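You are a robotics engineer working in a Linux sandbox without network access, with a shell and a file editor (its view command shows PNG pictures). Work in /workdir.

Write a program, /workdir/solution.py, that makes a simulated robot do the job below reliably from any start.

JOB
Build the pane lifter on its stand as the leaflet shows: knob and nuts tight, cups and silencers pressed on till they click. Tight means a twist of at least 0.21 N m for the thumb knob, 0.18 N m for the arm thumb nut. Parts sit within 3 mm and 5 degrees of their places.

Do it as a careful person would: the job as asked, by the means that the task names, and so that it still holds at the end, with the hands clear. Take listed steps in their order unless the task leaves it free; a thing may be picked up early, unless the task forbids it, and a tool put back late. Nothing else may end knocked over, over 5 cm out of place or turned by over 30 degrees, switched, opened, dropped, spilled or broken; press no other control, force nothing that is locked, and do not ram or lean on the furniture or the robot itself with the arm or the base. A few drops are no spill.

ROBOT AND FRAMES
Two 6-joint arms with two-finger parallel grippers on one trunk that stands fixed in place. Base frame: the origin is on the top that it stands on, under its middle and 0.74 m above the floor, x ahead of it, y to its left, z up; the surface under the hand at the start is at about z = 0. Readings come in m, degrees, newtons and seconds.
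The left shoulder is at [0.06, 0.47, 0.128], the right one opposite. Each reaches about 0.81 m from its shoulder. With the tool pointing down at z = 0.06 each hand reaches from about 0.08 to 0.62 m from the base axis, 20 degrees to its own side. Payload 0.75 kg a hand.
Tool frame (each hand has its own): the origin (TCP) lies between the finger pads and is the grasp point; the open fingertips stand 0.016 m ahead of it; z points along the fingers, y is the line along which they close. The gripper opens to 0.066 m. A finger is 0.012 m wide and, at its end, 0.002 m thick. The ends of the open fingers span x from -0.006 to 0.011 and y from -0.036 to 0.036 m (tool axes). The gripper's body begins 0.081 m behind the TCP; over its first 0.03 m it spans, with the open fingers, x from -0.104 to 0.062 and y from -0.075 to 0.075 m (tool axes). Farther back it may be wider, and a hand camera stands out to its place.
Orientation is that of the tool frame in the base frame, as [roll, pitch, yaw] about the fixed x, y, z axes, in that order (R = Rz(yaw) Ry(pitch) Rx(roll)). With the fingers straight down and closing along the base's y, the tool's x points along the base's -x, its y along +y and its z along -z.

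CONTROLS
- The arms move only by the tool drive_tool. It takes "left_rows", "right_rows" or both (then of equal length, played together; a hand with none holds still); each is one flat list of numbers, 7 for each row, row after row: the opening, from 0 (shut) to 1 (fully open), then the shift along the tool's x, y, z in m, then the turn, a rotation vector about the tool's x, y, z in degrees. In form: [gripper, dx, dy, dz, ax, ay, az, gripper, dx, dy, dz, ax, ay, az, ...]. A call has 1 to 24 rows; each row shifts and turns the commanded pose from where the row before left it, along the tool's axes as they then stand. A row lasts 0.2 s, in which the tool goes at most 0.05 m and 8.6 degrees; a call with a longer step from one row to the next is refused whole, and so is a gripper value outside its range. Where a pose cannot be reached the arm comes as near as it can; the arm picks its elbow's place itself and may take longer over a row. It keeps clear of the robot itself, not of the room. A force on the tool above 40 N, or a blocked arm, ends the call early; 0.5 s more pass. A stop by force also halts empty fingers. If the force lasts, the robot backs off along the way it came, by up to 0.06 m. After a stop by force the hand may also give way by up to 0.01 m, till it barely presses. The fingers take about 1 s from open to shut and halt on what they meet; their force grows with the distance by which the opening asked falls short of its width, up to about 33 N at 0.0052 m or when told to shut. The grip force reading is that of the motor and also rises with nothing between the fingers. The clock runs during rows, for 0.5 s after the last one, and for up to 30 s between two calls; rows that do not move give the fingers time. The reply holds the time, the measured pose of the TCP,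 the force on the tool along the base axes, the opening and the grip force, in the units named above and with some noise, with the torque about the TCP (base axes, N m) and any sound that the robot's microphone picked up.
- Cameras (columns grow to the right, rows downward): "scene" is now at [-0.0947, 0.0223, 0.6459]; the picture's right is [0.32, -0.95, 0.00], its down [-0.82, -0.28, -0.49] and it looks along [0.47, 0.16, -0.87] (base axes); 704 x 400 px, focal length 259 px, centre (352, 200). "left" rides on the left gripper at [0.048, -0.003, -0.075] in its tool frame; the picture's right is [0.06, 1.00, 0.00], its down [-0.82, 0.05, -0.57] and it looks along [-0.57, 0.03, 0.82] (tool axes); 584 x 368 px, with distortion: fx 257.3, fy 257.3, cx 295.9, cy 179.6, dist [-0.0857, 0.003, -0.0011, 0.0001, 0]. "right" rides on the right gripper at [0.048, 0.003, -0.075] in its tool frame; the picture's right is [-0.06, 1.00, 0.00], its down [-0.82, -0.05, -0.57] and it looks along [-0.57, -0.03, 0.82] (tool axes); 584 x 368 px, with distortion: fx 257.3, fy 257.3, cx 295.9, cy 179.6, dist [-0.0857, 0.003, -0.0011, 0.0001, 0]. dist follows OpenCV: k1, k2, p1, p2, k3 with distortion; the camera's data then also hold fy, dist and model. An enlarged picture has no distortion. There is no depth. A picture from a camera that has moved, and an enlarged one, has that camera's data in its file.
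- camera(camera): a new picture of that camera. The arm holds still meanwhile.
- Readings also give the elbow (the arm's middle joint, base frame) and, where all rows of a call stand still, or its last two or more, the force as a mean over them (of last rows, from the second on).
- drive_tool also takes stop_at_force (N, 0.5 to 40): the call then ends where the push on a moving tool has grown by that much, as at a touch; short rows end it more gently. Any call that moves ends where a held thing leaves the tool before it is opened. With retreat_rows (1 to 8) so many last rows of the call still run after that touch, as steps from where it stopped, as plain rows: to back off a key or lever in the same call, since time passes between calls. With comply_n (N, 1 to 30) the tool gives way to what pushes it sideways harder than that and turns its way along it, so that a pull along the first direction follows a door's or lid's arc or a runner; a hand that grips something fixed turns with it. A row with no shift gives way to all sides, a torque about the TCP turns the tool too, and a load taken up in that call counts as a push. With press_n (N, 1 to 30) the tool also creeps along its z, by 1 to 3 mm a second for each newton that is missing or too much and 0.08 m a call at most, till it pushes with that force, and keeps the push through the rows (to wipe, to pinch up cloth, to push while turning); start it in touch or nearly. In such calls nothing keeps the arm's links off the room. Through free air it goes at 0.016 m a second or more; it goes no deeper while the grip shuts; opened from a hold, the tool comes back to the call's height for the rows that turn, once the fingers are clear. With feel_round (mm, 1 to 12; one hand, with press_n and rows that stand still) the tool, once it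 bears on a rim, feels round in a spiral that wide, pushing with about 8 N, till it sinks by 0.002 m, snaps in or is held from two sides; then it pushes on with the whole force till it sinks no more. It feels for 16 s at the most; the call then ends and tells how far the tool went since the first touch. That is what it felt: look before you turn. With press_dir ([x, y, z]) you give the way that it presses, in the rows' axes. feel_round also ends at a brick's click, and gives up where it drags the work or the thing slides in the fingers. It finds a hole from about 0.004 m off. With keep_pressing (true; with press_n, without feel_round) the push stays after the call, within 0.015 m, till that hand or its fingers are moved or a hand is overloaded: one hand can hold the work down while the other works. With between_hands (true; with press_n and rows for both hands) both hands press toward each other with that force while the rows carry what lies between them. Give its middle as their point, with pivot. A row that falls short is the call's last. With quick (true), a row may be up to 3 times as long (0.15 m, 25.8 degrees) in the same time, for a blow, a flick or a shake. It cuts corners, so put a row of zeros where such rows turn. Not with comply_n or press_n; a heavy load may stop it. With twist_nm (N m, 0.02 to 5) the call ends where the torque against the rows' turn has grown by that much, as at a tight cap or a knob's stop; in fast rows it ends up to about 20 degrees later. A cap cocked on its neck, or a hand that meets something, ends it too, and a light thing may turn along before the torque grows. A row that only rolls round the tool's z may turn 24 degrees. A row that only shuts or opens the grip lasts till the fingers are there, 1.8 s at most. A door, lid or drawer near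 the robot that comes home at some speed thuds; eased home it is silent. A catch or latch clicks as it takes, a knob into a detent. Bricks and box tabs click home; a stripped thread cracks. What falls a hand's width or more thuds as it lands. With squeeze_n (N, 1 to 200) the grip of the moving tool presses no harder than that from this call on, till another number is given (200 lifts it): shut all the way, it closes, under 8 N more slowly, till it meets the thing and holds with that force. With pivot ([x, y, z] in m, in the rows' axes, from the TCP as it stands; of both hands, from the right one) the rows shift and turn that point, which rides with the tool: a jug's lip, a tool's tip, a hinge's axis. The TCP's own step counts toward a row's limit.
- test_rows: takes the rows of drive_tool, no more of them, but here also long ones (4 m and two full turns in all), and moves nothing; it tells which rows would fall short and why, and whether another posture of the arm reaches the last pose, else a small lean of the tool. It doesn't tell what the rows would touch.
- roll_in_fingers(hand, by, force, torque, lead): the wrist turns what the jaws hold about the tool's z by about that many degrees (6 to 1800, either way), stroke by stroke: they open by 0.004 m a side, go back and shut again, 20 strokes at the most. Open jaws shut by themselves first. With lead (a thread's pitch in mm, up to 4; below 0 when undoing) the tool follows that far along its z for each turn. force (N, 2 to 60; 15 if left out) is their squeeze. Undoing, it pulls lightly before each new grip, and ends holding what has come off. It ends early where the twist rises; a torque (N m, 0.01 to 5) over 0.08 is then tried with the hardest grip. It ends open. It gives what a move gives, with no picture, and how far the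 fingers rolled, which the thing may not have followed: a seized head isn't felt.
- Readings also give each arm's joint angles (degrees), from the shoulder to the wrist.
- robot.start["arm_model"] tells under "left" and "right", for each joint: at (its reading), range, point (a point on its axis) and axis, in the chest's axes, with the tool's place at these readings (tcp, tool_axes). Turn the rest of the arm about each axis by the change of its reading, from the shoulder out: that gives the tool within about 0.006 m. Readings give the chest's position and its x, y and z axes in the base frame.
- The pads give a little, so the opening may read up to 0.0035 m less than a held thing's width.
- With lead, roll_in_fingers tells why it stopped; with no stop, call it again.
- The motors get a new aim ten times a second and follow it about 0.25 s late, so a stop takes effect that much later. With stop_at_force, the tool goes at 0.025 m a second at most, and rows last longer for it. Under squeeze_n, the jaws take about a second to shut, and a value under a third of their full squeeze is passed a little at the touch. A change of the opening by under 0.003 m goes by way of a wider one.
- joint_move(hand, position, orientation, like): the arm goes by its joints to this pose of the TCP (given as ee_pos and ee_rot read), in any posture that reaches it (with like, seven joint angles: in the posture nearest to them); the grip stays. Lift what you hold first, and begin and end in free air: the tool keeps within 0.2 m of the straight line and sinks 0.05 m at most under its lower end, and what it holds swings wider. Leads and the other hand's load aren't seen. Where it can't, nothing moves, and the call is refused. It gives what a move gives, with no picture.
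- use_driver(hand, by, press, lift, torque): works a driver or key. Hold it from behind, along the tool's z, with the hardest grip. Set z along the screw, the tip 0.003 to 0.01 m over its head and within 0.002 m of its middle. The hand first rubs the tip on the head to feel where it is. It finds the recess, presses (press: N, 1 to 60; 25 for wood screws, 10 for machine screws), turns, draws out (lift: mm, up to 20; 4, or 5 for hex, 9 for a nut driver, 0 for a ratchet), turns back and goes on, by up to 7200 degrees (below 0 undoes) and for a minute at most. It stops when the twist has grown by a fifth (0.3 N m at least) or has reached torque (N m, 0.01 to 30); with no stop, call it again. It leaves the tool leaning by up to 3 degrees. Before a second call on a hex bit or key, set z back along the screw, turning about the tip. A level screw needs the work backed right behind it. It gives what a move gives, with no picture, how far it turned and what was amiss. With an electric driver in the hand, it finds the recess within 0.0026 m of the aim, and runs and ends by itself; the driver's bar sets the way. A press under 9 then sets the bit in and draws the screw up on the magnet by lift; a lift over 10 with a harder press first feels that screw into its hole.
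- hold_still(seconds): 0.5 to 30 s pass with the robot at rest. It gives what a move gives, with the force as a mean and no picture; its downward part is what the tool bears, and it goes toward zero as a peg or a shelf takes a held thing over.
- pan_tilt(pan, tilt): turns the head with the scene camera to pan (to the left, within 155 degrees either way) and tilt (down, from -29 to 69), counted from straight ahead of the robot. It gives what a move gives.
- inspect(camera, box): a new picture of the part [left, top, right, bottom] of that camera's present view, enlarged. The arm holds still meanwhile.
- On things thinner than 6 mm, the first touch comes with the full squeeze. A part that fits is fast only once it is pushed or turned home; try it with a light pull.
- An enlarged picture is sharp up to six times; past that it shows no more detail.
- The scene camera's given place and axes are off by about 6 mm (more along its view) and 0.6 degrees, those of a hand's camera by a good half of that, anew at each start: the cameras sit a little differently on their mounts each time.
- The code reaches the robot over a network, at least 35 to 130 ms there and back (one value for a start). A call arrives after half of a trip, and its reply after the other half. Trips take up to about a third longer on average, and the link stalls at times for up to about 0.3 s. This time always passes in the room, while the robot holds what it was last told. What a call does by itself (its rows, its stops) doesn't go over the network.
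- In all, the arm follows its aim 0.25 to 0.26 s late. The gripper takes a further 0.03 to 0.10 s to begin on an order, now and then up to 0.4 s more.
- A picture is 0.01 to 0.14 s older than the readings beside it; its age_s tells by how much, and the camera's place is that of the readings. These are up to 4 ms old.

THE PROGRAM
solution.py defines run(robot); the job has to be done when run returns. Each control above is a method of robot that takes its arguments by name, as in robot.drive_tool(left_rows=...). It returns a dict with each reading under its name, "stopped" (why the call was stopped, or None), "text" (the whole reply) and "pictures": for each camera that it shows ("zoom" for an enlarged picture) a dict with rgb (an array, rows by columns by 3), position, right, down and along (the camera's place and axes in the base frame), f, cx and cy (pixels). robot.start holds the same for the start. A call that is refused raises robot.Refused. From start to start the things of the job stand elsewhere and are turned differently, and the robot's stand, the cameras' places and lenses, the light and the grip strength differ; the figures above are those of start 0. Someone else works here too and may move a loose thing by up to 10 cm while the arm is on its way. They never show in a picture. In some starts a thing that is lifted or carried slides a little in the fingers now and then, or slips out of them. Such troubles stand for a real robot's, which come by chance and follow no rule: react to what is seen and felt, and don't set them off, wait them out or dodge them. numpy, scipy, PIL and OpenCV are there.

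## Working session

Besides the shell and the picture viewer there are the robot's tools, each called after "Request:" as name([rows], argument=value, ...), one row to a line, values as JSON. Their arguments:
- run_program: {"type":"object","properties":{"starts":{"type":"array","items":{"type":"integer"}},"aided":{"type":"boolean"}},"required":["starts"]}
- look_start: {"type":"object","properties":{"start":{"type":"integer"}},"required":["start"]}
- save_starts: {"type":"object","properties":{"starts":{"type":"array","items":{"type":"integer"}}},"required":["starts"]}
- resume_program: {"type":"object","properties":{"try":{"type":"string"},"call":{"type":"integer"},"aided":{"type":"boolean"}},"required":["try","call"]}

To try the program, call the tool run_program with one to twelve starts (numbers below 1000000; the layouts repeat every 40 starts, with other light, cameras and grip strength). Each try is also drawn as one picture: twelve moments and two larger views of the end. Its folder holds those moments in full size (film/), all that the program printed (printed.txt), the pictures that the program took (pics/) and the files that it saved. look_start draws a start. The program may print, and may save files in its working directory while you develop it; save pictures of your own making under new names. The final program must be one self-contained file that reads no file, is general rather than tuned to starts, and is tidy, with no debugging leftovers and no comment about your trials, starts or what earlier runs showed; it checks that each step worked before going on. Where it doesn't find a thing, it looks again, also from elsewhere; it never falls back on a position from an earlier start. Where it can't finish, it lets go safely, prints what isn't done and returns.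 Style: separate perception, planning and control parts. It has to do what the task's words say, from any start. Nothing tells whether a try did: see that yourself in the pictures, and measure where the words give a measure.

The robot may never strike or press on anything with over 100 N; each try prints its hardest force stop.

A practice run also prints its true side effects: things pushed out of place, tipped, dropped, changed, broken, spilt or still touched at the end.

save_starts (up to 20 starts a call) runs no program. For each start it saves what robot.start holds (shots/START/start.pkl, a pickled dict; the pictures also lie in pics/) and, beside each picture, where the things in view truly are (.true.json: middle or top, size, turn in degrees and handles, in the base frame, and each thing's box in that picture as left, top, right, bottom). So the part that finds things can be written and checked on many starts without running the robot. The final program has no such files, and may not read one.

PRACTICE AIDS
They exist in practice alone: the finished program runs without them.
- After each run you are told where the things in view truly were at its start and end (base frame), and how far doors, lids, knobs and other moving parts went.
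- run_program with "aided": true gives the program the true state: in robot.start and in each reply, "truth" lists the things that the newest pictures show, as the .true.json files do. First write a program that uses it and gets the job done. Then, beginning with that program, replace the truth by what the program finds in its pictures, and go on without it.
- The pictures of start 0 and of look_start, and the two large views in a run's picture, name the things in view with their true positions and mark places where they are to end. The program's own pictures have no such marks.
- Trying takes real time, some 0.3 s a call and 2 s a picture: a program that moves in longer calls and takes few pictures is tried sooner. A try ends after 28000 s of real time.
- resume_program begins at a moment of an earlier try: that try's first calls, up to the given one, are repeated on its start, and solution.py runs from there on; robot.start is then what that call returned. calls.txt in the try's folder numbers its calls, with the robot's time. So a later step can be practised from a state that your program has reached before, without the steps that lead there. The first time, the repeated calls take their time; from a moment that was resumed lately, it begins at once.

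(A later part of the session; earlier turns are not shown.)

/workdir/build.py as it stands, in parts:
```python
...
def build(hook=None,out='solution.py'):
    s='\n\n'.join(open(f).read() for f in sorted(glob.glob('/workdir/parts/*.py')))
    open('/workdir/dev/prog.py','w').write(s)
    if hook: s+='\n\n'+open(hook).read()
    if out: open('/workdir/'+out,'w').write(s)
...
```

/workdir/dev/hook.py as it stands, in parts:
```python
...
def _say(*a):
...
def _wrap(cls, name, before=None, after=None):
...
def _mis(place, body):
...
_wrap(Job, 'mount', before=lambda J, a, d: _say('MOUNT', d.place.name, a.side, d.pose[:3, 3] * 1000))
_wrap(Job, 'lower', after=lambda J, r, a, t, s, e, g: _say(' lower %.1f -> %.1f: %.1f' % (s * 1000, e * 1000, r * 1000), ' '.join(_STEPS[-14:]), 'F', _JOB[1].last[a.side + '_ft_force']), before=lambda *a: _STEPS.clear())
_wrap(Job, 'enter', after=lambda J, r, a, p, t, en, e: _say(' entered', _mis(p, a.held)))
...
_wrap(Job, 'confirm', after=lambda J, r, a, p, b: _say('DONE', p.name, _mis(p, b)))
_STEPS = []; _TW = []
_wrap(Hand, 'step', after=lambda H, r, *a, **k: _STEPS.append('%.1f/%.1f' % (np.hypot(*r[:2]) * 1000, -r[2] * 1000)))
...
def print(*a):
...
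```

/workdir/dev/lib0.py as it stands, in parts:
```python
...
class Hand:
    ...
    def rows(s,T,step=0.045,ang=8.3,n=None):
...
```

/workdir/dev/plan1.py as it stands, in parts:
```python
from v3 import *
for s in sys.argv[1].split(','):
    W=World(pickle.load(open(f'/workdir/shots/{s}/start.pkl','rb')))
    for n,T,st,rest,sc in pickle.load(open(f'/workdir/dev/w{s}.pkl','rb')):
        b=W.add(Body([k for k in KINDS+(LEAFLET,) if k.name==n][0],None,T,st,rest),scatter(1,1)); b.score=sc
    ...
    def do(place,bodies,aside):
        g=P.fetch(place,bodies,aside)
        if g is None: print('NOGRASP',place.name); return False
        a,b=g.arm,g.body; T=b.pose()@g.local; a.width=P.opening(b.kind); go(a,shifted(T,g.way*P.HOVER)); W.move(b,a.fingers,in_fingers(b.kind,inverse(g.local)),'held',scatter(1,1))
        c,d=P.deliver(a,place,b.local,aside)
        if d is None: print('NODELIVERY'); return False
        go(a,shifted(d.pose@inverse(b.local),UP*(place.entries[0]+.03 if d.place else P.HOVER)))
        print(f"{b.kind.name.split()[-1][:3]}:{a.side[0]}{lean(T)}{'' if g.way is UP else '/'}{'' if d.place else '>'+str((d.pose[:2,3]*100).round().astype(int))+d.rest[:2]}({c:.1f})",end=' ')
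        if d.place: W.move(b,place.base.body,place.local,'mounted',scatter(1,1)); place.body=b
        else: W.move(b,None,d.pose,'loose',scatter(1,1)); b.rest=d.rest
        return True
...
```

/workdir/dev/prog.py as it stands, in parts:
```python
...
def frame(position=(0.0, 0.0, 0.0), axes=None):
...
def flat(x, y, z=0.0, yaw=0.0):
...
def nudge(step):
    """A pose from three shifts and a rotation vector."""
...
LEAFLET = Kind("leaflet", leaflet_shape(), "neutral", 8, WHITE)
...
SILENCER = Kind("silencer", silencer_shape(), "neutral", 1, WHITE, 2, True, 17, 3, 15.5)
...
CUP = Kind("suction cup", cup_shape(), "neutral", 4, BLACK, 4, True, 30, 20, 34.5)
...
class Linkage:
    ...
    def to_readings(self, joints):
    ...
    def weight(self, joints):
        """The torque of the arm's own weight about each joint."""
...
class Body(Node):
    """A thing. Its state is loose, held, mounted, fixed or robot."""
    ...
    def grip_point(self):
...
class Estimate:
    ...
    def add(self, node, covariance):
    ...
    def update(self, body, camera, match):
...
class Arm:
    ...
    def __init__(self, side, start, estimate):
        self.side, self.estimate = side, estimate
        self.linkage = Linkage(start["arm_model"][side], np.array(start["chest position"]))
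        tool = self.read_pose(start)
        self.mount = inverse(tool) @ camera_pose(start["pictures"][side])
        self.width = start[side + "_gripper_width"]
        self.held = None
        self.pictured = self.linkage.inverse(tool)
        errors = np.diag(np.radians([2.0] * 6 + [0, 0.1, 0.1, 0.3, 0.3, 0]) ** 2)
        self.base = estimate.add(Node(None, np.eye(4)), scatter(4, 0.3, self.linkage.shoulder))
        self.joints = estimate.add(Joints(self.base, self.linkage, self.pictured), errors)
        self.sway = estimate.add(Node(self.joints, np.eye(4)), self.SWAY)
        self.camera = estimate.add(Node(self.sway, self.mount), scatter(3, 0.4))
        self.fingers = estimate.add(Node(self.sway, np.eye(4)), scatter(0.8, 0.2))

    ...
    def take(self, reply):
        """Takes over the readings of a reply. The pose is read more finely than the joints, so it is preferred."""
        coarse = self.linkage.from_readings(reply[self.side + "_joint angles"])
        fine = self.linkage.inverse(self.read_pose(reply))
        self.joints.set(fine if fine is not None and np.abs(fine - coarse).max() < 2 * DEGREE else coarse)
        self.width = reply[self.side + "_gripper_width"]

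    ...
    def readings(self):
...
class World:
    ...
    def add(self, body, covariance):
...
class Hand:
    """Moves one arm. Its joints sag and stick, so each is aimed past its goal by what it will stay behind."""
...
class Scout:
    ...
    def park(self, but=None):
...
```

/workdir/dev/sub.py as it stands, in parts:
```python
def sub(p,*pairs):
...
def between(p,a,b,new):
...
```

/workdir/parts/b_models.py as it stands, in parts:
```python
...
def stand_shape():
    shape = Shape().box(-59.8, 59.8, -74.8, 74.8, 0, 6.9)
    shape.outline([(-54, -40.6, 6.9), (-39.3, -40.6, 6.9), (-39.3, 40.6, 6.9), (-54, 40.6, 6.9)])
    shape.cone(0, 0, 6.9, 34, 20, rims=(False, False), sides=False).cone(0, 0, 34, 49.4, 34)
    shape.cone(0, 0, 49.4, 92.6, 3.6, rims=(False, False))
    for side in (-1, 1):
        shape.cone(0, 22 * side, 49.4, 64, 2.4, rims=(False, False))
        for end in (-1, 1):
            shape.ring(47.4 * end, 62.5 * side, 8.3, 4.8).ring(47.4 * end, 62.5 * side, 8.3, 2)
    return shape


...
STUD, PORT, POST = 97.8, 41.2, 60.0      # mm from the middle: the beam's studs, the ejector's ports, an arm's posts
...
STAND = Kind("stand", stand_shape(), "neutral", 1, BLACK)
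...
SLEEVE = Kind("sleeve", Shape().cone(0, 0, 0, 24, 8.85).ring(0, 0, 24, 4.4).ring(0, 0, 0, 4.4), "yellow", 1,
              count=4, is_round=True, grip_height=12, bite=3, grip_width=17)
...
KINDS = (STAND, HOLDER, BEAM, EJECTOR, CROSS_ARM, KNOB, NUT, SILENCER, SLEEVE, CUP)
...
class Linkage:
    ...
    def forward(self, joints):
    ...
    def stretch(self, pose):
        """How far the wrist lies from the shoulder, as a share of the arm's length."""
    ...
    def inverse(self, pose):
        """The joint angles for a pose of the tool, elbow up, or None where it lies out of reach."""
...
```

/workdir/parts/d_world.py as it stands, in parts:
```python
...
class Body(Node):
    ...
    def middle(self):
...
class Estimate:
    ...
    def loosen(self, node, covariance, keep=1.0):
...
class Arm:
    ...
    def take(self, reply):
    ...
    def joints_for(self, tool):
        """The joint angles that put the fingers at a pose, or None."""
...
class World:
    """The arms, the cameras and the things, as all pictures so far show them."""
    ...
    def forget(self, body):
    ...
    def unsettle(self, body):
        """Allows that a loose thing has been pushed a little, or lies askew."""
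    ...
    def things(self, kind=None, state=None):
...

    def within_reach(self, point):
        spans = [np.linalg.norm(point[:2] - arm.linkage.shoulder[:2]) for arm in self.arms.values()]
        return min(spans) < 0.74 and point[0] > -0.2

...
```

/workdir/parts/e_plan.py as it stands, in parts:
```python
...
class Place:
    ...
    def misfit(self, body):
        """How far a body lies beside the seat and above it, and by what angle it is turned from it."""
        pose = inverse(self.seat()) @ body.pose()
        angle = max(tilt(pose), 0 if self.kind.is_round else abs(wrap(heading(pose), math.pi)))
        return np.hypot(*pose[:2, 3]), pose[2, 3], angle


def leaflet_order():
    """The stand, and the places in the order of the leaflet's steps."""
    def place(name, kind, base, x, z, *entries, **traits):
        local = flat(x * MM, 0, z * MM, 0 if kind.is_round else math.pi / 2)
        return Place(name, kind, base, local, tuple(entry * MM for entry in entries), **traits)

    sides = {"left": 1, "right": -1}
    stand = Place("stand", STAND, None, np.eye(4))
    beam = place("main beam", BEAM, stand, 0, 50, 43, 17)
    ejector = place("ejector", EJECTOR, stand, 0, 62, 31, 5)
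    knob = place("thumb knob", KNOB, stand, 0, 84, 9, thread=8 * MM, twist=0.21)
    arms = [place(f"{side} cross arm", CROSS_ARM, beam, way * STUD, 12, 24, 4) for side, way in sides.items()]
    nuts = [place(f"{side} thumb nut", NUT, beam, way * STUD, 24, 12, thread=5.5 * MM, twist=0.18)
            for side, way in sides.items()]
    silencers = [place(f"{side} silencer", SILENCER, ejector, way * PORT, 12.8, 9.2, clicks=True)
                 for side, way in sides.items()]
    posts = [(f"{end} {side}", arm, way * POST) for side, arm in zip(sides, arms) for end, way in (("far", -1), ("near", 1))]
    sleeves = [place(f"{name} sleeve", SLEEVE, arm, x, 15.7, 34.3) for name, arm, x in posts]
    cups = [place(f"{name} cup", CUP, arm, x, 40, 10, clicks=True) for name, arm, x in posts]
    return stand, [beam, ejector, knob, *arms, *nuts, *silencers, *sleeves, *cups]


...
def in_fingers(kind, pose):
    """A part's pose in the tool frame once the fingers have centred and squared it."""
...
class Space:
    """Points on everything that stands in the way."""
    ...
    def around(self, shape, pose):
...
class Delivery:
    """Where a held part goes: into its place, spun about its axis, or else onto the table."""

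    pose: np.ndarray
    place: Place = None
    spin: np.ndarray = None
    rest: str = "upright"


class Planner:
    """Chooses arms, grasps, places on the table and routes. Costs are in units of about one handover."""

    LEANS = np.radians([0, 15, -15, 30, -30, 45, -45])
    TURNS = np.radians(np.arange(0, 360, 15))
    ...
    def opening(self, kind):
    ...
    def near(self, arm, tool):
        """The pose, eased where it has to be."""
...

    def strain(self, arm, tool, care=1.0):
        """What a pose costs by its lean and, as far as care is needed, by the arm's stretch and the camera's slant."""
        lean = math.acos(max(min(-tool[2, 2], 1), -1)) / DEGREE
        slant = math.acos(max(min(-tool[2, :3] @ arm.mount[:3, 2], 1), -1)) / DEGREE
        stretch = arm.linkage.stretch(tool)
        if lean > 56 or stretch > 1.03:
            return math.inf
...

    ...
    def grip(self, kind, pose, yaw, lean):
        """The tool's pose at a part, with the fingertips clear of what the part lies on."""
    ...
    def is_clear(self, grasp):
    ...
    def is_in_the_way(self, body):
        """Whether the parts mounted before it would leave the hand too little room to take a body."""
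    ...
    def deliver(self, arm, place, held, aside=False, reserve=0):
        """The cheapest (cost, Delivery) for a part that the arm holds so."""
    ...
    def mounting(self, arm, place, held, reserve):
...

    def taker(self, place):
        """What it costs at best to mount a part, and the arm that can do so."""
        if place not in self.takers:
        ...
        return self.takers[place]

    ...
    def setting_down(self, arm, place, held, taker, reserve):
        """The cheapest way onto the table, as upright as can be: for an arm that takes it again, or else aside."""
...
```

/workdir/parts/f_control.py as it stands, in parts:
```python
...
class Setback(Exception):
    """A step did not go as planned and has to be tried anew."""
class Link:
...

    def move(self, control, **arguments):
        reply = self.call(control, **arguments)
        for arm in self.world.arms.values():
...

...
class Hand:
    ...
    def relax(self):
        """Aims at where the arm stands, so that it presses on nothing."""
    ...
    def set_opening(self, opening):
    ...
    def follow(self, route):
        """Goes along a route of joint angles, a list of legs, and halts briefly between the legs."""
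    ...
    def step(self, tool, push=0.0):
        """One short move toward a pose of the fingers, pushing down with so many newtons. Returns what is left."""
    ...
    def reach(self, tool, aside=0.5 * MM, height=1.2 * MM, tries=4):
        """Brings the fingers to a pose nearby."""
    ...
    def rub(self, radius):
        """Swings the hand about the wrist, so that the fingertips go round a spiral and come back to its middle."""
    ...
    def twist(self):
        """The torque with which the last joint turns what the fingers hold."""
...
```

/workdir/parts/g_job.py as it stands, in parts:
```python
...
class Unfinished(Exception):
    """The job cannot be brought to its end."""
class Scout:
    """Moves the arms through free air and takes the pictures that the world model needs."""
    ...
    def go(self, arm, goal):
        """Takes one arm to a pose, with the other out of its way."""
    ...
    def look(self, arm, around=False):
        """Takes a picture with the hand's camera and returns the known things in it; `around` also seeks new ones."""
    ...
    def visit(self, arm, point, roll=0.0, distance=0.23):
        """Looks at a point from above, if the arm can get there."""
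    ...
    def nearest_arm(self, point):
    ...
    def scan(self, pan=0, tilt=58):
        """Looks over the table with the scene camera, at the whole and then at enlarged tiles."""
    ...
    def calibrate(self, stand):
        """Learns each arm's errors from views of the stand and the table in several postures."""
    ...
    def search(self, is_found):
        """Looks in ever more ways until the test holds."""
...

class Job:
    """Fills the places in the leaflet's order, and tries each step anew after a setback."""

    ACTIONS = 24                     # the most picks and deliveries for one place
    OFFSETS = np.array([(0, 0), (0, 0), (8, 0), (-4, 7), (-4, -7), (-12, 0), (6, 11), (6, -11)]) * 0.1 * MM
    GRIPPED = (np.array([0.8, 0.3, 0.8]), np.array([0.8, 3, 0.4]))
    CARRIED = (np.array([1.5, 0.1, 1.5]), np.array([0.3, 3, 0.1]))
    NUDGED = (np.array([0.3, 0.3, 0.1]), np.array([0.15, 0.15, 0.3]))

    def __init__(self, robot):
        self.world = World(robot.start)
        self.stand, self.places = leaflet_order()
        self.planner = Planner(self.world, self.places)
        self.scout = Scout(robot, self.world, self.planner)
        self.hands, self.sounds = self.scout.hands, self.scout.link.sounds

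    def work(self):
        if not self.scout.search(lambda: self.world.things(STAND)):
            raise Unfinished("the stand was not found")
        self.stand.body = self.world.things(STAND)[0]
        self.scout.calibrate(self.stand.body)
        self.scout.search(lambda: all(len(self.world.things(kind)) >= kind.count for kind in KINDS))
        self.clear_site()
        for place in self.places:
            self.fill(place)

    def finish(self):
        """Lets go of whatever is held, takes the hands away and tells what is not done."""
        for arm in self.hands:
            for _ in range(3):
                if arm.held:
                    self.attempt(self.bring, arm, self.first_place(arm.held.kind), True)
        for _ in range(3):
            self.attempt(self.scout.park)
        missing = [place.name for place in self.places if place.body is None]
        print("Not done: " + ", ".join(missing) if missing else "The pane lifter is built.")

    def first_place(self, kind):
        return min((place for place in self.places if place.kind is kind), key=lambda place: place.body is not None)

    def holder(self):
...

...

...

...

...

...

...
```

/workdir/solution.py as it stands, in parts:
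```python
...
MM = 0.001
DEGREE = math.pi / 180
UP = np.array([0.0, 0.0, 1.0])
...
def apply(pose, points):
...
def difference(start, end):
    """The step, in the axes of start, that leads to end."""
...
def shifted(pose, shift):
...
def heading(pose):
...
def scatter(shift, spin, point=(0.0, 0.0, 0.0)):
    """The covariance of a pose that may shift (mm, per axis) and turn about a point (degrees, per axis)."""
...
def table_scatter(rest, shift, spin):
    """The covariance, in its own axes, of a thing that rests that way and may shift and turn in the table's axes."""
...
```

```bash
cd /workdir; cat > /tmp/e1.py <<'EOF'
import sys; sys.path.insert(0,'/workdir/dev')
from sub import *
sub('b_models.py','49.4, 92.6, 3.6','49.4, 95.5, 3.6')
sub('e_plan.py','0, 50, 43, 17)','0, 50, 45.5, 17)','0, 62, 31, 5)','0, 62, 33.5, 5)','0, 84, 9, thread','0, 84, 11.5, thread',
 'way * STUD, 24, 12, thread','way * STUD, 24, 11.4, thread',
 '''        return np.hypot(*pose[:2, 3]), pose[2, 3], angle
''','''        return np.hypot(*pose[:2, 3]), pose[2, 3], angle

    def is_filled(self):
        aside, height, angle = self.misfit(self.body)
        return aside < 2.5 * MM and abs(height) < 2.2 * MM and angle < 4.5 * DEGREE
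''',
 '''    rest: str = "upright"

''','''    rest: str = "upright"
    offset: tuple = (0.0, 0.0)       # by so much it is aimed beside the place

    def goal(self, height):
        return shifted(self.place.seat() @ self.spin if self.place else self.pose, (*self.offset, height))

''',
 '''    def strain(self''','''    def carrying(self, arm, pose):
        """The tool's pose that puts the held part at a pose."""
        tool = self.near(arm, pose @ inverse(arm.held.local))
        return shifted(tool, (pose - tool @ arm.held.local)[:3, 3])

    def strain(self''',
 '''    def taker(self, place):''','''    def screwing(self, arm, place, yaw):
        """The tool's pose at a part that is on its thread."""
        return self.near(arm, self.grip(place.kind, shifted(place.seat(), UP * place.thread / 3), yaw, 0))

    def taker(self, place):''')
between('g_job.py','class Job:',None,'''class Job:
    """Fills the places in the leaflet's order, and tries each step anew after a setback."""

    ACTIONS = 16                     # the most picks, deliveries and repairs for one place
    OFFSETS = np.array([(0, 0), (0, 0), (9, 0), (-4.5, 8), (-4.5, -8), (-14, 0), (7, 12), (7, -12)]) * 0.1 * MM
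    GRIPPED = (np.array([0.8, 0.3, 0.8]), np.array([0.8, 3, 0.4]))      # how far things may move, in mm and degrees
    CARRIED = (np.array([1.5, 0.1, 1.5]), np.array([0.3, 3, 0.1]))
    NUDGED = (np.array([0.3, 0.3, 0.1]), np.array([0.15, 0.15, 0.3]))
    SEATED = (np.array([1, 1, 1.2]), np.array([1, 1, 1.5]))

    def __init__(self, robot):
        self.world = World(robot.start)
        self.stand, self.places = leaflet_order()
        self.planner = Planner(self.world, self.places)
        self.scout = Scout(robot, self.world, self.planner)
        self.hands, self.link = self.scout.hands, self.scout.link
        self.deliveries = 0          # how often the held part has been brought somewhere in vain

    def work(self):
        if not self.scout.search(lambda: self.world.things(STAND)):
            raise Unfinished("the stand was not found")
        self.stand.body = self.world.things(STAND)[0]
        self.scout.calibrate(self.stand.body)
        self.scout.search(self.world.is_complete)
        self.clear_site()
        for place in self.places:
            self.fill(place)

    def finish(self):
        """Sets down whatever is held, takes the hands away and tells what is not done."""
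        for arm in self.hands:
            for _ in range(3):
                if arm.held:
                    self.attempt(self.bring, arm, True)
        for _ in range(3):
            self.attempt(self.scout.park)
        missing = [place.name for place in self.places if not place.is_done]
        print("Not done: " + ", ".join(missing) if missing else "The pane lifter is built.")

    def first_place(self, kind):
        return min((place for place in self.places if place.kind is kind), key=lambda place: place.is_done)

    def holder(self):
        return next((arm for arm in self.hands if arm.held), None)

    def clear_site(self):
        """Sets aside the parts that the growing lifter would cover."""
        for body in self.world.things(state="loose"):
            for _ in range(3):
                if self.holder() is None and body in self.world.bodies and self.planner.is_in_the_way(body):
                    self.attempt(self.fetch, self.first_place(body.kind), [body], True)
                if self.holder():
                    self.attempt(self.bring, self.holder(), True)

    def fill(self, place):
        for _ in range(self.ACTIONS):
            arm = self.holder()
            if arm is not None:
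                self.attempt(self.bring, arm, arm.held.kind is not place.kind or self.deliveries >= 2)
            elif place.body:
                self.attempt(self.mend, place)
            elif self.scout.search(lambda: self.world.things(place.kind, "loose")):
                self.attempt(self.fetch, place, self.world.things(place.kind, "loose"))
            else:
                raise Unfinished(f"no part was found for the {place.name}")
            if place.is_done:
                return
        raise Unfinished(f"the {place.name} would not go on")

    # Setbacks --------------------------------------------------------------------------

    def attempt(self, action, *arguments):
        known = len(self.world.bodies)
        try:
            action(*arguments)
        except Setback as setback:
            print(f"Setback: {setback}")
            try:
                for arm in self.hands:
                    if arm not in self.scout.parked:
                        self.back_off(arm)
                if len(self.world.bodies) < known:
                    self.scout.scan()
            except Setback as further:
                print(f"Setback while backing off: {further}")

    def back_off(self, arm):
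        """Notes what a hand has lost, opens it if it is empty and lifts it clear."""
        hand = self.hands[arm]
        hand.relax()
        if arm.held and not self.still_holds(arm):
            self.world.forget(arm.held)
        if arm.held is None and hand.opening == 0:
            hand.set_opening(arm.width + self.planner.GAP)
        self.rise(arm, max(0.11 - arm.tool()[2, 3], 0.045))
        self.scout.look(arm, around=True)

    def mend(self, place):
        """Looks anew at a part that was left unfinished at its place; screws it on, accepts it or takes it off."""
        body, arm = place.body, self.planner.taker(place)[1]
        for spread, roll in ((1, 0), (2, 90), (4, -90)):
            self.world.move(body, place.base.body, place.local, "mounted", spread ** 2 * scatter(*self.SEATED))
            self.world.estimate.loosen(body, scatter(UP * place.thread / MM, 0))
            if body in self.scout.visit(arm, body.middle(), roll, 0.17):
                break
        else:
            place.body = None
            self.world.forget(body)
            raise Setback(f"the {place.name} is not at its place")
        aside, height, _ = place.misfit(body)
        if place.twist and aside < 3 * MM and height < place.thread + 2 * MM:
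            self.resume_screwing(arm, place)
        elif place.is_filled() and not place.clicks:
            place.is_done = True
        else:
            place.body = None
            self.world.move(body, None, body.pose(), "loose", scatter(1, 1))
            self.fetch(place, [body])

    # Small moves -----------------------------------------------------------------------

    def rise(self, arm, height, way=UP):
        line = self.planner.line(arm, arm.tool(), shifted(arm.tool(), way * height))
        if any(joints is None for joints in line):
            raise Setback(f"the {arm.side} arm cannot rise")
        self.hands[arm].follow([line])

    def aim(self, arm, delivery, height):
        return self.planner.carrying(arm, delivery.goal(height))

    def lower(self, arm, delivery, start, end, gently):
        """Lowers the held part from one height to another or till it rests, in short steps down to `gently`."""
        hand, goal, lag = self.hands[arm], start, 0.0
        while goal > end and lag < 2.5 * MM:
            goal = max(goal - (2 * MM if goal > gently or goal < end + 5 * MM else 4 * MM), end)
            lag = -hand.step(self.aim(arm, delivery, goal))[2]
            if lag > 2.5 * MM and goal > end:
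                lag = -hand.step(self.aim(arm, delivery, goal), push=3)[2]

    def let_go(self, arm, kind):
        self.hands[arm].relax()
        self.hands[arm].set_opening(self.planner.opening(kind))

    def still_holds(self, arm):
        return arm.width > arm.held.kind.width * 0.6

    def check_load(self, arm):
        """Measures how the held part lies in the fingers, where it may have slid. False if it cannot be made out."""
        body = arm.held
        for spread in (1, 3):
            if not self.still_holds(arm):
                raise Setback(f"the {body.kind.name} has slipped out of the fingers")
            self.world.estimate.loosen(body, spread ** 2 * scatter(*self.CARRIED, body.kind.grip_point))
            if body in self.scout.look(arm):
                return True
        return False

    # Taking a part ---------------------------------------------------------------------

    def fetch(self, place, bodies, aside=False):
        grasp = self.planner.fetch(place, bodies, aside)
        if grasp is None:
            for body in bodies:
                self.scout.visit(self.scout.nearest_arm(body.middle()), body.middle(), 0, 0.18)
            raise Setback(f"there is no way to take a {place.kind.name}")
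        self.pick(grasp)

    def pick(self, grasp):
        arm, body, kind, hand = grasp.arm, grasp.body, grasp.body.kind, self.hands[grasp.arm]

        def tool_at(height):
            return self.planner.near(arm, shifted(body.pose() @ grasp.local, grasp.way * height))

        self.planner.failures.setdefault(body, []).append(tool_at(0)[:3, :3])
        hand.opening = self.planner.opening(kind)
        self.scout.go(arm, tool_at(self.planner.HOVER))
        self.sight(arm, body)
        if not self.planner.is_clear(grasp):
            raise Setback(f"the way to the {kind.name} is not clear")
        for height in (28 * MM, 15 * MM, 5 * MM):
            hand.step(tool_at(height))
        self.sight(arm, body)
        hand.reach(tool_at(0), 0.7 * MM)
        hand.relax()
        hand.set_opening(0)
        if abs(arm.width - kind.width) > 2.5 * MM + 0.06 * kind.width:
            self.world.unsettle(body)
            raise Setback(f"the fingers closed to {arm.width / MM:.0f} mm, which is no {kind.name}")
        held = in_fingers(kind, inverse(arm.tool()) @ body.pose())
        self.world.move(body, arm.fingers, held, "held", scatter(*self.GRIPPED, kind.grip_point))
        self.deliveries = 0
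        self.rise(arm, self.planner.HOVER, grasp.way)
        del self.planner.failures[body]

    def sight(self, arm, body):
        """Makes sure by a close look that a loose part is where and what it was taken for."""
        found = self.scout.look(arm, around=True)
        if body in self.world.bodies and body not in found:
            self.world.unsettle(body)
            found = self.scout.look(arm)
        if body not in found or body not in self.world.bodies:
            if body in self.world.bodies:
                self.world.forget(body)
                self.scout.look(arm, around=True)
            raise Setback(f"the {body.kind.name} is not as it was seen")

    # Bringing it somewhere -------------------------------------------------------------

    def bring(self, arm, aside):
        self.deliveries += 1
        delivery = self.planner.deliver(arm, self.first_place(arm.held.kind), arm.held.local, aside)[1]
        if delivery is None:
            raise Setback(f"there is nowhere to bring the {arm.held.kind.name}")
        if delivery.place:
            self.mount(arm, delivery)
        else:
            self.put_down(arm, delivery)

    def put_down(self, arm, delivery):
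        body = arm.held
        self.scout.go(arm, self.aim(arm, delivery, self.planner.HOVER))
        self.check_load(arm)
        self.scout.look(arm, around=True)
        if Space(self.world).around(body.kind.shape, delivery.pose) < 8 * MM:
            raise Setback("the chosen spot on the table is taken")
        self.hands[arm].step(self.aim(arm, delivery, 20 * MM))
        self.hands[arm].reach(self.aim(arm, delivery, 7 * MM), 1 * MM, tries=2)
        self.lower(arm, delivery, 7 * MM, -3 * MM, 0)
        self.let_go(arm, body.kind)
        body.rest, body.detail = delivery.rest, 0.0
        pose = shifted(delivery.pose, (body.pose() - delivery.pose)[:3, 3] * (1, 1, 0))
        spread = table_scatter(body.kind.rests[body.rest], (3, 3, 0.3), (0.4, 0.4, 4))
        self.world.move(body, None, pose, "loose", spread)
        self.rise(arm, self.planner.HOVER)
        self.sight(arm, body)

    def mount(self, arm, delivery):
        place, body = delivery.place, arm.held
        for other in self.world.things(state="mounted"):
            self.world.estimate.loosen(other, scatter(*self.NUDGED))
        self.scout.go(arm, self.aim(arm, delivery, place.entries[0] + 30 * MM))
        if not self.check_load(arm):
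            raise Setback(f"the {body.kind.name} cannot be made out in the fingers")
        try:
            self.insert(arm, delivery)
        except Setback:
            self.hands[arm].relax()
            if not self.still_holds(arm):
                self.seat(place, body)
            raise
        self.seat(place, body)
        if place.twist:
            self.screw(arm, place)
        else:
            self.let_go(arm, place.kind)
        self.confirm(arm, place)

    def seat(self, place, body):
        place.body = body
        self.world.move(body, place.base.body, place.local, "mounted", scatter(*self.SEATED))

    def confirm(self, arm, place):
        """Lifts the open hand off a part and sees whether that sits in its place."""
        place.is_done = place.clicks
        self.rise(arm, self.planner.HOVER)
        if place.body in self.scout.look(arm) and place.is_filled():
            place.is_done = True
        if not place.is_done:
            raise Setback(f"the {place.name} does not seem to sit right")

    # Putting it on ---------------------------------------------------------------------

    def insert(self, arm, delivery):
        """Brings the held part down to its seat or its thread, and presses it home if it is one that clicks."""
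        place = delivery.place
        self.link.sounds.clear()
        self.hands[arm].step(self.aim(arm, delivery, place.entries[0] + 14 * MM))
        ends = [entry + 3 * MM for entry in place.entries[1:]] + [place.thread - 2 * MM]
        for entry, end in zip(place.entries, ends):
            enough = max(end + 4 * MM, entry - 4 * MM if place.clicks else entry - 8 * MM if place.kind is SLEEVE else 0)
            self.enter(arm, delivery, entry, end, enough)
        if not self.link.has_clicked():
            self.check_load(arm)
            aside, height, angle = place.misfit(arm.held)
            if aside > 4 * MM or height > enough + 1 * MM or angle > 10 * DEGREE:
                raise Setback(f"the {place.name} has not gone on straight")
        if place.clicks:
            self.press(arm, delivery)

    def enter(self, arm, delivery, entry, end, enough):
        """Lowers the held part past a height at which it may catch, and tries a little to the side where it does."""
        hand, place = self.hands[arm], delivery.place
        is_free = entry == place.entries[0]
        for delivery.offset in self.OFFSETS:
            hand.reach(self.aim(arm, delivery, entry + 4 * MM), 0.8 * MM, tries=3 if is_free else 1)
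            self.world.estimate.loosen(arm.held, scatter(*self.CARRIED, place.kind.grip_point) / 9)
            self.scout.look(arm)
            hand.reach(self.aim(arm, delivery, entry + 2.5 * MM), 0.4 * MM, tries=4 if is_free else 1)
            self.lower(arm, delivery, entry + 2.5 * MM, end, entry - 4 * MM)
            if place.misfit(arm.held)[1] > enough:
                self.feel(arm, delivery, entry, end)
            if place.misfit(arm.held)[1] < enough:
                return
            hand.relax()
        raise Setback(f"the {place.name} keeps catching")

    def feel(self, arm, delivery, entry, end):
        """Rubs a part that has caught in growing circles, and follows it down where it drops in."""
        place = delivery.place
        caught = place.misfit(arm.held)[1]
        if caught > entry + 3 * MM:
            raise Setback(f"something is in the way of the {place.name}")
        for radius in (1.8 * MM, 3 * MM):
            self.hands[arm].rub(radius)
            height = place.misfit(arm.held)[1]
            if height < caught - 1.3 * MM:
                delivery.offset = (arm.held.pose() - place.seat())[:2, 3]
                self.lower(arm, delivery, height, end, entry - 4 * MM)
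                return

    def press(self, arm, delivery):
        """Presses ever harder till the part clicks. Where no click is heard, a light pull tells if it is fast."""
        hand, place = self.hands[arm], delivery.place
        for pushes in ((6, 12, 18), (12, 24)):
            for push in pushes:
                if not self.link.has_clicked():
                    hand.step(self.aim(arm, delivery, -1 * MM), push=push)
            if not self.link.has_clicked():
                hand.rub(1.5 * MM)
            if self.link.has_clicked() or place.misfit(arm.held)[1] < 2 * MM and self.is_fast(arm):
                return
        raise Setback(f"the {place.name} does not click")

    def is_fast(self, arm):
        self.hands[arm].relax()
        return self.hands[arm].step(shifted(arm.tool(), UP * 4 * MM))[2] > 2 * MM

    def screw(self, arm, place):
        """Turns the gripped part on stroke by stroke until it is tight, and lets go of it."""
        hand, stroke = self.hands[arm], self.planner.STROKE
        for _ in range(14):
            is_tight = not hand.roll(stroke, twist=0.1) and self.tighten(hand, place)
            self.let_go(arm, place.kind)
            if is_tight:
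                return
            hand.roll(-stroke)
            self.regrip(arm, place)
        raise Setback(f"the {place.name} does not get tight")

    def regrip(self, arm, place):
        hand, goal = self.hands[arm], self.planner.screwing(arm, place, heading(arm.tool()) + math.pi)
        error = goal[:3, 3] - arm.tool()[:3, 3]
        if np.hypot(*error[:2]) > 1.5 * MM or abs(error[2]) > 2.5 * MM:
            hand.reach(goal, 1 * MM, 1.8 * MM)
            hand.relax()
        hand.set_opening(0)
        if abs(arm.width - place.kind.width) > 4 * MM:
            raise Setback(f"the fingers have missed the {place.name}")

    def tighten(self, hand, place):
        """Turns on in small steps. True once the twist is well over what is asked, or the fingers slip above it."""
        twists = [0.0]
        while len(twists) < 26 and hand.aim[5] < self.planner.STROKE + 8 * DEGREE:
            hand.roll(hand.aim[5] + 3 * DEGREE)
            twists.append(hand.twist() - place.twist)
            if np.mean(twists[-2:]) > 0.11 or sum(twist > 0.05 for twist in twists) > 8:
                return True
        return False

    def resume_screwing(self, arm, place):
        hand, out = self.hands[arm], place.seat()[:3, 3] - arm.linkage.shoulder

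        def tool_at(height):
            return self.planner.near(arm, shifted(self.planner.screwing(arm, place, math.atan2(out[1], out[0])), UP * height))

        hand.opening = self.planner.opening(place.kind)
        self.scout.go(arm, tool_at(self.planner.HOVER))
        self.scout.look(arm)
        for height in (28 * MM, 15 * MM, 5 * MM):
            hand.step(tool_at(height))
        self.regrip(arm, place)
        hand.step(arm.tool(), push=4)
        self.seat(place, place.body)
        self.screw(arm, place)
        self.confirm(arm, place)


def run(robot):
    job = Job(robot)
    try:
        job.work()
    except (Unfinished, Setback) as reason:
        print(f"Stopping: {reason}")
    job.finish()
''')
sub('f_control.py','''    def move(self, control''','''    def has_clicked(self):
        return any("snap" in sound or "click" in sound for sound in self.sounds)

    def move(self, control''')
sub('d_world.py','''    def within_reach(self, point):''','''    def is_complete(self):
        return all(len(self.things(kind)) >= kind.count for kind in KINDS)

    def within_reach(self, point):''')
EOF
python3 /tmp/e1.py && python3 - <<'EOF'
s=open('/workdir/dev/hook.py').read()
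i=s.index("_wrap(Job, 'lower'"); j=s.index("_STEPS = []")
s=s[:i]+'''def _vec(a, p): return (a.tool()[:3, :3].T @ ((a.held.pose() - p.seat())[:3, 3] * (1, 1, 0)))[:2] * 1000
def _at(a, d): return '%s v %s' % (_mis(d.place, a.held), _vec(a, d.place)) if d.place else ''
_wrap(Job, 'lower', after=lambda J, r, a, d, s, e, g: _say(' lower %.1f -> %.1f:' % (s * 1000, e * 1000), ' '.join(_STEPS[-9:]), _at(a, d), 'F', _JOB[1].last[a.side + '_ft_force']), before=lambda *a: _STEPS.clear())
_wrap(Job, 'enter', after=lambda J, r, a, d, *x: _say(' entered', d.place.kind.name, _at(a, d), 'st %.3f' % a.linkage.stretch(a.linkage.forward(a.readings))))
def _rub(H, r, radius):
    a = H.arm
    _say(' rub %.1f' % (radius * 1000), 'd', difference(_RUB[0], a.tool())[:3] * 1000, 'F', _JOB[1].last[a.side + '_ft_force'])
_RUB = [None]
_wrap(Hand, 'rub', before=lambda H, r: _RUB.__setitem__(0, H.arm.tool()), after=_rub)
def _pressed(J, r, a, d):
    _say(' pressed', _mis(d.place, a.held), J.link.sounds)
    if _PULL and J.link.has_clicked():
        if not J.is_fast(a): _say(' PULLED OUT?')
        J.hands[a].step(J.aim(a, d, -1 * MM), push=6); _say(' again', _mis(d.place, a.held), J.link.sounds)
_PULL = True
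_wrap(Job, 'press', after=_pressed)
_wrap(Job, 'is_fast', after=lambda J, r, a: _say(' is_fast', r, _STEPS[-1], 'F', _JOB[1].last[a.side + '_ft_force']))
_wrap(Job, 'tighten', after=lambda J, r, h, p: _say(' tighten', r, ' '.join(_TW)), before=lambda *a: _TW.clear())
_wrap(Job, 'regrip', after=lambda J, r, a, p: _say(' regrip w%.1f' % (a.width * 1000), apply(inverse(a.tool()), apply(p.seat(), p.kind.grip_point)) * 1000))
_wrap(Job, 'confirm', after=lambda J, r, a, p: _say('DONE', p.name, _mis(p, p.body)))
_wrap(Job, 'mend', before=lambda J, p: _say('MEND', p.name, _mis(p, p.body)))
'''+s[j:]
open('/workdir/dev/hook.py','w').write(s)
EOF
python3 build.py dev/hook.py; cd dev; ls w*.pkl; python3 -m pyflakes ../solution.py 2>&1 | head; OMP_NUM_THREADS=1 python3 plan1.py 0,8,11,18
```

```text
w0.pkl
w11.pkl
w15.pkl
w18.pkl
w6.pkl
w8.pkl
python3.13: No module named pyflakes
0 [349.1 127.3]
bea:l0(0.3) eje:l0(0.1) kno:r0>[12  8]up(1.2) kno:l0(0.0) arm:l0(0.3) arm:l15(0.4) nut:r0>[12 -4]up(1.2) nut:l0(0.0) nut:r0>[12 -4]up(1.2) nut:l0(0.0) sil:l0(0.1) sil:r30(0.5) sle:l0(0.0) sle:l0(0.0) sle:l15(0.2) sle:r15(0.1) cup:r0>[14 -4]up(1.1) cup:l0(0.0) cup:r0>[14 -4]up(1.1) cup:l0(0.0) cup:r30(0.4) FAIL near right cup

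  t 49.69988203048706
8 [314.   80.5]
ASIDE cup:r0>[  8 -18]up(1.1) bea:l0(0.3) eje:l0(0.0) kno:r0>[12 -4]up(1.2) kno:l0(0.0) arm:l0(0.3) arm:r0(0.3) nut:l0(0.0) nut:r0(0.0) sil:l30(0.5) sil:r45(0.9) sle:l0(0.0) sle:r0>[12 -4]up(1.1) sle:l0(0.0) sle:r15(0.2) sle:r0(0.0) cup:l0(0.0) cup:l30(0.3) cup:r15(0.1) cup:r0(0.0) 
  t 69.97140598297119
11 [251.4  23.6]
bea:l15(0.3) eje:l15(0.2) kno:r0(0.0) arm:l0(0.3) NOGRASP right cross arm
FAIL right cross arm
nut:l0(0.0) nut:r0(0.0) sil:l15(0.3) sil:r0(0.1) sle:r30(0.5) sle:r30(0.4) sle:r0(0.0) sle:r0(0.0) cup:r30(0.5) cup:r30(0.3) cup:r0(0.0) cup:r0(0.0) 
  t 50.17783999443054
18 [ 414.3 -111.4]
ASIDE arm:l0>[22 24]up(1.1) bea:l0>[14  4]up(1.4) bea:r0(0.3) eje:l15>[14  4]up(1.3) eje:r0(0.1) kno:r15>[  8 -18]up(1.2) kno:r0(0.0) arm:l30(0.6) arm:l0>[12  4]up(1.5) arm:r0(0.3) nut:r0(1.8) nut:r0(0.0) sil:r0(0.2) sil:r0(0.1) sle:r30(0.5) sle:r15(0.1) sle:r0(0.0) sle:r0(0.0) cup:r30(0.4) cup:r15(0.1) cup:r15(0.1) cup:r0(0.0) 
  t 69.78598117828369
```

```bash
cd /workdir/dev; cat > plan2.py <<'EOF'
exec(open('plan1.py').read().replace("if g is None: print('NOGRASP',place.name); return False","if g is None: dbg(place,bodies); sys.exit()").replace("for s in sys.argv","""def dbg(place,bodies):
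    print('\\ntaker',P.taker(place)[0],P.taker(place)[1].side)
    for a in W.arms.values():
        for lean in P.LEANS[:5]:
            held=in_fingers(place.kind, inverse(P.grip(place.kind, np.eye(4), 0, lean)))
            print(a.side,round(np.degrees(lean)),P.mounting(a,place,held,1)[0],P.setting_down(a,place,held,P.taker(place)[1],1)[0])
    for b in bodies: print(b.middle(), P.take(b,lambda a,h:0)[0])
    a=W.arms['right']; held=in_fingers(place.kind, inverse(P.grip(place.kind, np.eye(4), 0, 0)))
    for ang in (0,math.pi):
        T=place.seat()@flat(0,0,0,ang)@inverse(held); print(np.degrees(a.joints_for(T)),np.degrees(a.linkage.low),np.degrees(a.linkage.high))
for s in sys.argv""",1))
EOF
OMP_NUM_THREADS=1 python3 plan2.py 11
```

```text
11 [251.4  23.6]
bea:l15(0.3) eje:l15(0.2) kno:r0(0.0) arm:l0(0.3) 
taker 0.3202292898852689 right
left 0 inf 1.1777166880438126
left 15 inf 1.2232780776330858
left -15 0.9150131754435893 1.2218363005291166
left 30 inf 1.5112525668027614
left -30 0.6861986725912976 1.4963287023572382
right 0 0.3202292898852689 1.0872045921955948
right 15 inf 1.1753341371098647
right -15 0.4250736217143166 1.1622045921955948
right 30 inf 1.4679496285764986
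right -30 0.6435429913194065 1.387204592195594
[0.2 0.3 0. ] 0.0
[  64.5   19.8   91.     0.2   69.2 -115.3] [-175. -104.    2. -175. -105. -175.] [175.  70. 178. 175. 126. 175.]
[63.7 20.4 90.2  0.2 69.5 63.9] [-175. -104.    2. -175. -105. -175.] [175.  70. 178. 175. 126. 175.]
```

```bash
cd /workdir/dev; cat >> plan2.py <<'EOF'
EOF
sed -i "s/    for b in bodies: print(b.middle(), P.take(b,lambda a,h:0)\[0\])/    for b in bodies: print(b.middle()*1000, P.take(b,lambda a,h:(print(a.side,P.deliver(a,place,h,False,1)[0],end=' '),0)[1])[0], P.take(b,lambda a,h:P.deliver(a,place,h,False,1)[0])[0], b.score)/" plan2.py; OMP_NUM_THREADS=1 python3 plan2.py 11 | tail -4
```

```text
right -30 0.6435429913194065 1.387204592195594
left inf left inf left inf left inf left inf left inf left inf left inf left inf left inf left inf left inf left inf left inf [176.4 305.1  12. ] 0.0 inf 1.119992407603243
[  64.5   19.8   91.     0.2   69.2 -115.3] [-175. -104.    2. -175. -105. -175.] [175.  70. 178. 175. 126. 175.]
[63.7 20.4 90.2  0.2 69.5 63.9] [-175. -104.    2. -175. -105. -175.] [175.  70. 178. 175. 126. 175.]
```

```bash
cd /workdir/dev; cat > mock.py <<'EOF'
"""smoke test of the job layer: ideal arms, no pictures, random faults"""
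import sys, pickle, time, os
exec(open('/workdir/dev/prog.py').read())
s, p = sys.argv[1], float(sys.argv[2]); rng = np.random.default_rng(int(sys.argv[3]) if len(sys.argv) > 3 else 0)
class Fake:
    class Refused(Exception): pass
    def __init__(f):
        f.start = pickle.load(open(f'/workdir/shots/{s}/start.pkl', 'rb')); f.cmd = {}; f.q = {}; f.w = {}; f.strokes = 0; f.floor = None; f.t = 0
    def setup(f):
        for a in W.arms.values(): f.cmd[a.side] = a.linkage.forward(a.readings); f.q[a.side] = a.readings.copy(); f.w[a.side] = 0.066
    def settle(f, side):
        a = W.arms[side]; q = a.linkage.inverse(f.cmd[side])
        if q is None: print('UNREACHABLE'); return
        q = q - Hand.SAG * a.linkage.weight(q); w = q - f.q[side]; play = Hand.PLAY + Hand.PLAY_PER_LOAD * np.abs(a.linkage.weight(q))
        q = f.q[side] + np.sign(w) * np.maximum(np.abs(w) - play, 0); T = a.linkage.forward(q)
        if f.floor is not None and a.held:
            h = (T @ a.held.local)[2, 3]
            if h < f.floor: q = a.linkage.inverse(shifted(T, UP * (f.floor - h)))
        f.q[side] = q
    def reply(f, stopped=None, heard=None):
        r = dict(stopped=stopped, heard=heard, time=f.t); f.t += 1
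        for side, a in W.arms.items():
            T = a.linkage.forward(f.q[side])
            if a.held and rng.random() < p / 10: f.w[side] = 0.0; r['stopped'] = 'the held thing left the tool'; lost.append(a.held)
            r.update({side + '_ee_pos': T[:3, 3], side + '_ee_rot': Rotation.from_matrix(T[:3, :3]).as_euler('xyz', degrees=True), side + '_joint angles': a.linkage.to_readings(f.q[side]), side + '_gripper_width': f.w[side], side + '_ft_force': [0, 0, 0]})
            if a.held and a.held.kind in (CUP, SILENCER) and rng.random() < 0.3: r['heard'] = 'snap'
        if rng.random() < p / 20: r['stopped'] = 'force'
        return r
    def joint_move(f, hand, position, orientation, like):
        f.cmd[hand] = frame(position, Rotation.from_euler('xyz', orientation, degrees=True).as_matrix()); f.settle(hand); return f.reply()
    def drive_tool(f, left_rows=None, right_rows=None, twist_nm=None):
        side = 'left' if left_rows else 'right'; rows = np.reshape(left_rows or right_rows, (-1, 7)); a = W.arms[side]
        assert len(rows) <= 24 and np.all(np.linalg.norm(rows[:, 1:4], axis=1) <= 0.05) and 0 <= rows[:, 0].min() and rows[:, 0].max() <= 1
        for r in rows:
            assert np.linalg.norm(r[4:]) <= (24 if not r[1:6].any() else 8.6), r
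            f.cmd[side] = f.cmd[side] @ nudge(np.r_[r[1:4], np.radians(r[4:])])
        if len(rows) == 24 and np.abs(rows[:, 1:4]).max() < 0.005 and rng.random() < 0.6: f.floor = None
        f.settle(side)
        if rows[-1, 0] > 0: f.w[side] = rows[-1, 0] * 0.066
        elif not a.held:
            near = [b for b in W.bodies if b.kind.count and np.linalg.norm(b.grip_point() - apply(a.tool(), UP * 0.01)) < 0.02]
            f.w[side] = min(near, key=lambda b: np.linalg.norm(b.grip_point() - a.tool()[:3, 3])).kind.width if near else 0.0
        if twist_nm:
            f.strokes += 1
            if f.strokes % 3 == 0:
                f.cmd[side] = f.cmd[side] @ flat(0, 0, 0, -1); f.settle(side); return f.reply('the torque grew')
        return f.reply()
    def pan_tilt(f, **k): return f.reply()
F = Fake(); lost = []
init = Job.__init__
def _init(J, robot):
    global W, JOB
    init(J, robot); W = J.world; JOB = J; F.setup()
    for n, T, st, rest, sc in pickle.load(open(f'/workdir/dev/w{s}.pkl', 'rb')):
        b = W.add(Body([k for k in KINDS + (LEAFLET,) if k.name == n][0], None, T, st, rest), scatter(1, 1)); b.score = sc; home[b] = (T, rest)
home = {}
Job.__init__ = _init
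def look(S, arm, around=False): return {} if rng.random() < p else {b: None for b in W.bodies}
def scan(S, *a):
    S.park()
    for b, (T, rest) in list(home.items()):
        if b not in W.bodies:
            n = W.add(Body(b.kind, None, T, 'loose', rest), scatter(1, 1)); n.score = 1.5; home[n] = home.pop(b)
Scout.look = look; Scout.scan = scan; Scout.calibrate = lambda *a: None; Hand.twist = lambda H: rng.random()
ent = Job.enter
def enter(J, arm, d, entry, end, enough):
    F.floor = d.place.seat()[2, 3] + entry if rng.random() < 0.4 else None
    try: ent(J, arm, d, entry, end, enough)
    finally: F.floor = None
Job.enter = enter; Job.is_fast = lambda J, a: rng.random() < 0.7
conf = Job.confirm
def confirm(J, a, pl): conf(J, a, pl); print('done', pl.name, end='; ')
Job.confirm = confirm
t = time.time(); run(F); print(time.time() - t, F.t)
EOF
(OMP_NUM_THREADS=1 timeout 500 python3 mock.py 8 0 2>&1 | tail -20 | cut -c1-600) & OMP_NUM_THREADS=1 timeout 500 python3 mock.py 15 0.15 2>&1 | tail -40 | cut -c1-200; wait
```

```text
done main beam; done ejector; done thumb knob; done left cross arm; done right cross arm; done left thumb nut; done right thumb nut; done left silencer; done right silencer; done far left sleeve; done near left sleeve; done far right sleeve; done near right sleeve; done far left cup; done near left cup; done far right cup; done near right cup; The pane lifter is built.
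80.41541194915771 606
done thumb knob; done left cross arm; Setback: the cross arm is not as it was seen
Setback: the left arm was stopped: force
done right cross arm; Setback: the left thumb nut does not seem to sit right
done left thumb nut; Setback: the right arm was stopped: force
Setback: the right arm was stopped: force
done right thumb nut; Setback: the silencer is not as it was seen
Setback: the right arm was stopped: the held thing left the tool
Setback: the silencer cannot be made out in the fingers
done left silencer; Setback: the right arm was stopped: force
done right silencer; Setback: the right arm was stopped: force
Setback: the far left sleeve does not seem to sit right
done near left sleeve; done far right sleeve; Setback: the right arm was stopped: the held thing left the tool
done far left cup; Setback: the left arm was stopped: the held thing left the tool
Setback: there is no way to take a suction cup
Setback while backing off: the left arm was stopped: force
Setback: the left arm was stopped: force
Setback: the right arm was stopped: the held thing left the tool
Setback: the suction cup is not as it was seen
Setback: the suction cup is not as it was seen
done near left cup; Setback: the right arm was stopped: force
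done far right cup; Setback: there is no way to take a suction cup
Setback: there is no way to take a suction cup
Setback: there is no way to take a suction cup
Setback: there is no way to take a suction cup
Setback: there is no way to take a suction cup
Setback while backing off: the left arm was stopped: force
Setback: there is no way to take a suction cup
Setback: there is no way to take a suction cup
Setback: there is no way to take a suction cup
Setback: there is no way to take a suction cup
Setback: there is no way to take a suction cup
Setback: there is no way to take a suction cup
Setback: there is no way to take a suction cup
Setback: there is no way to take a suction cup
Setback: there is no way to take a suction cup
Setback: there is no way to take a suction cup
Setback: there is no way to take a suction cup
Stopping: the near right cup would not go on
Not done: near right cup
165.56641054153442 831
```

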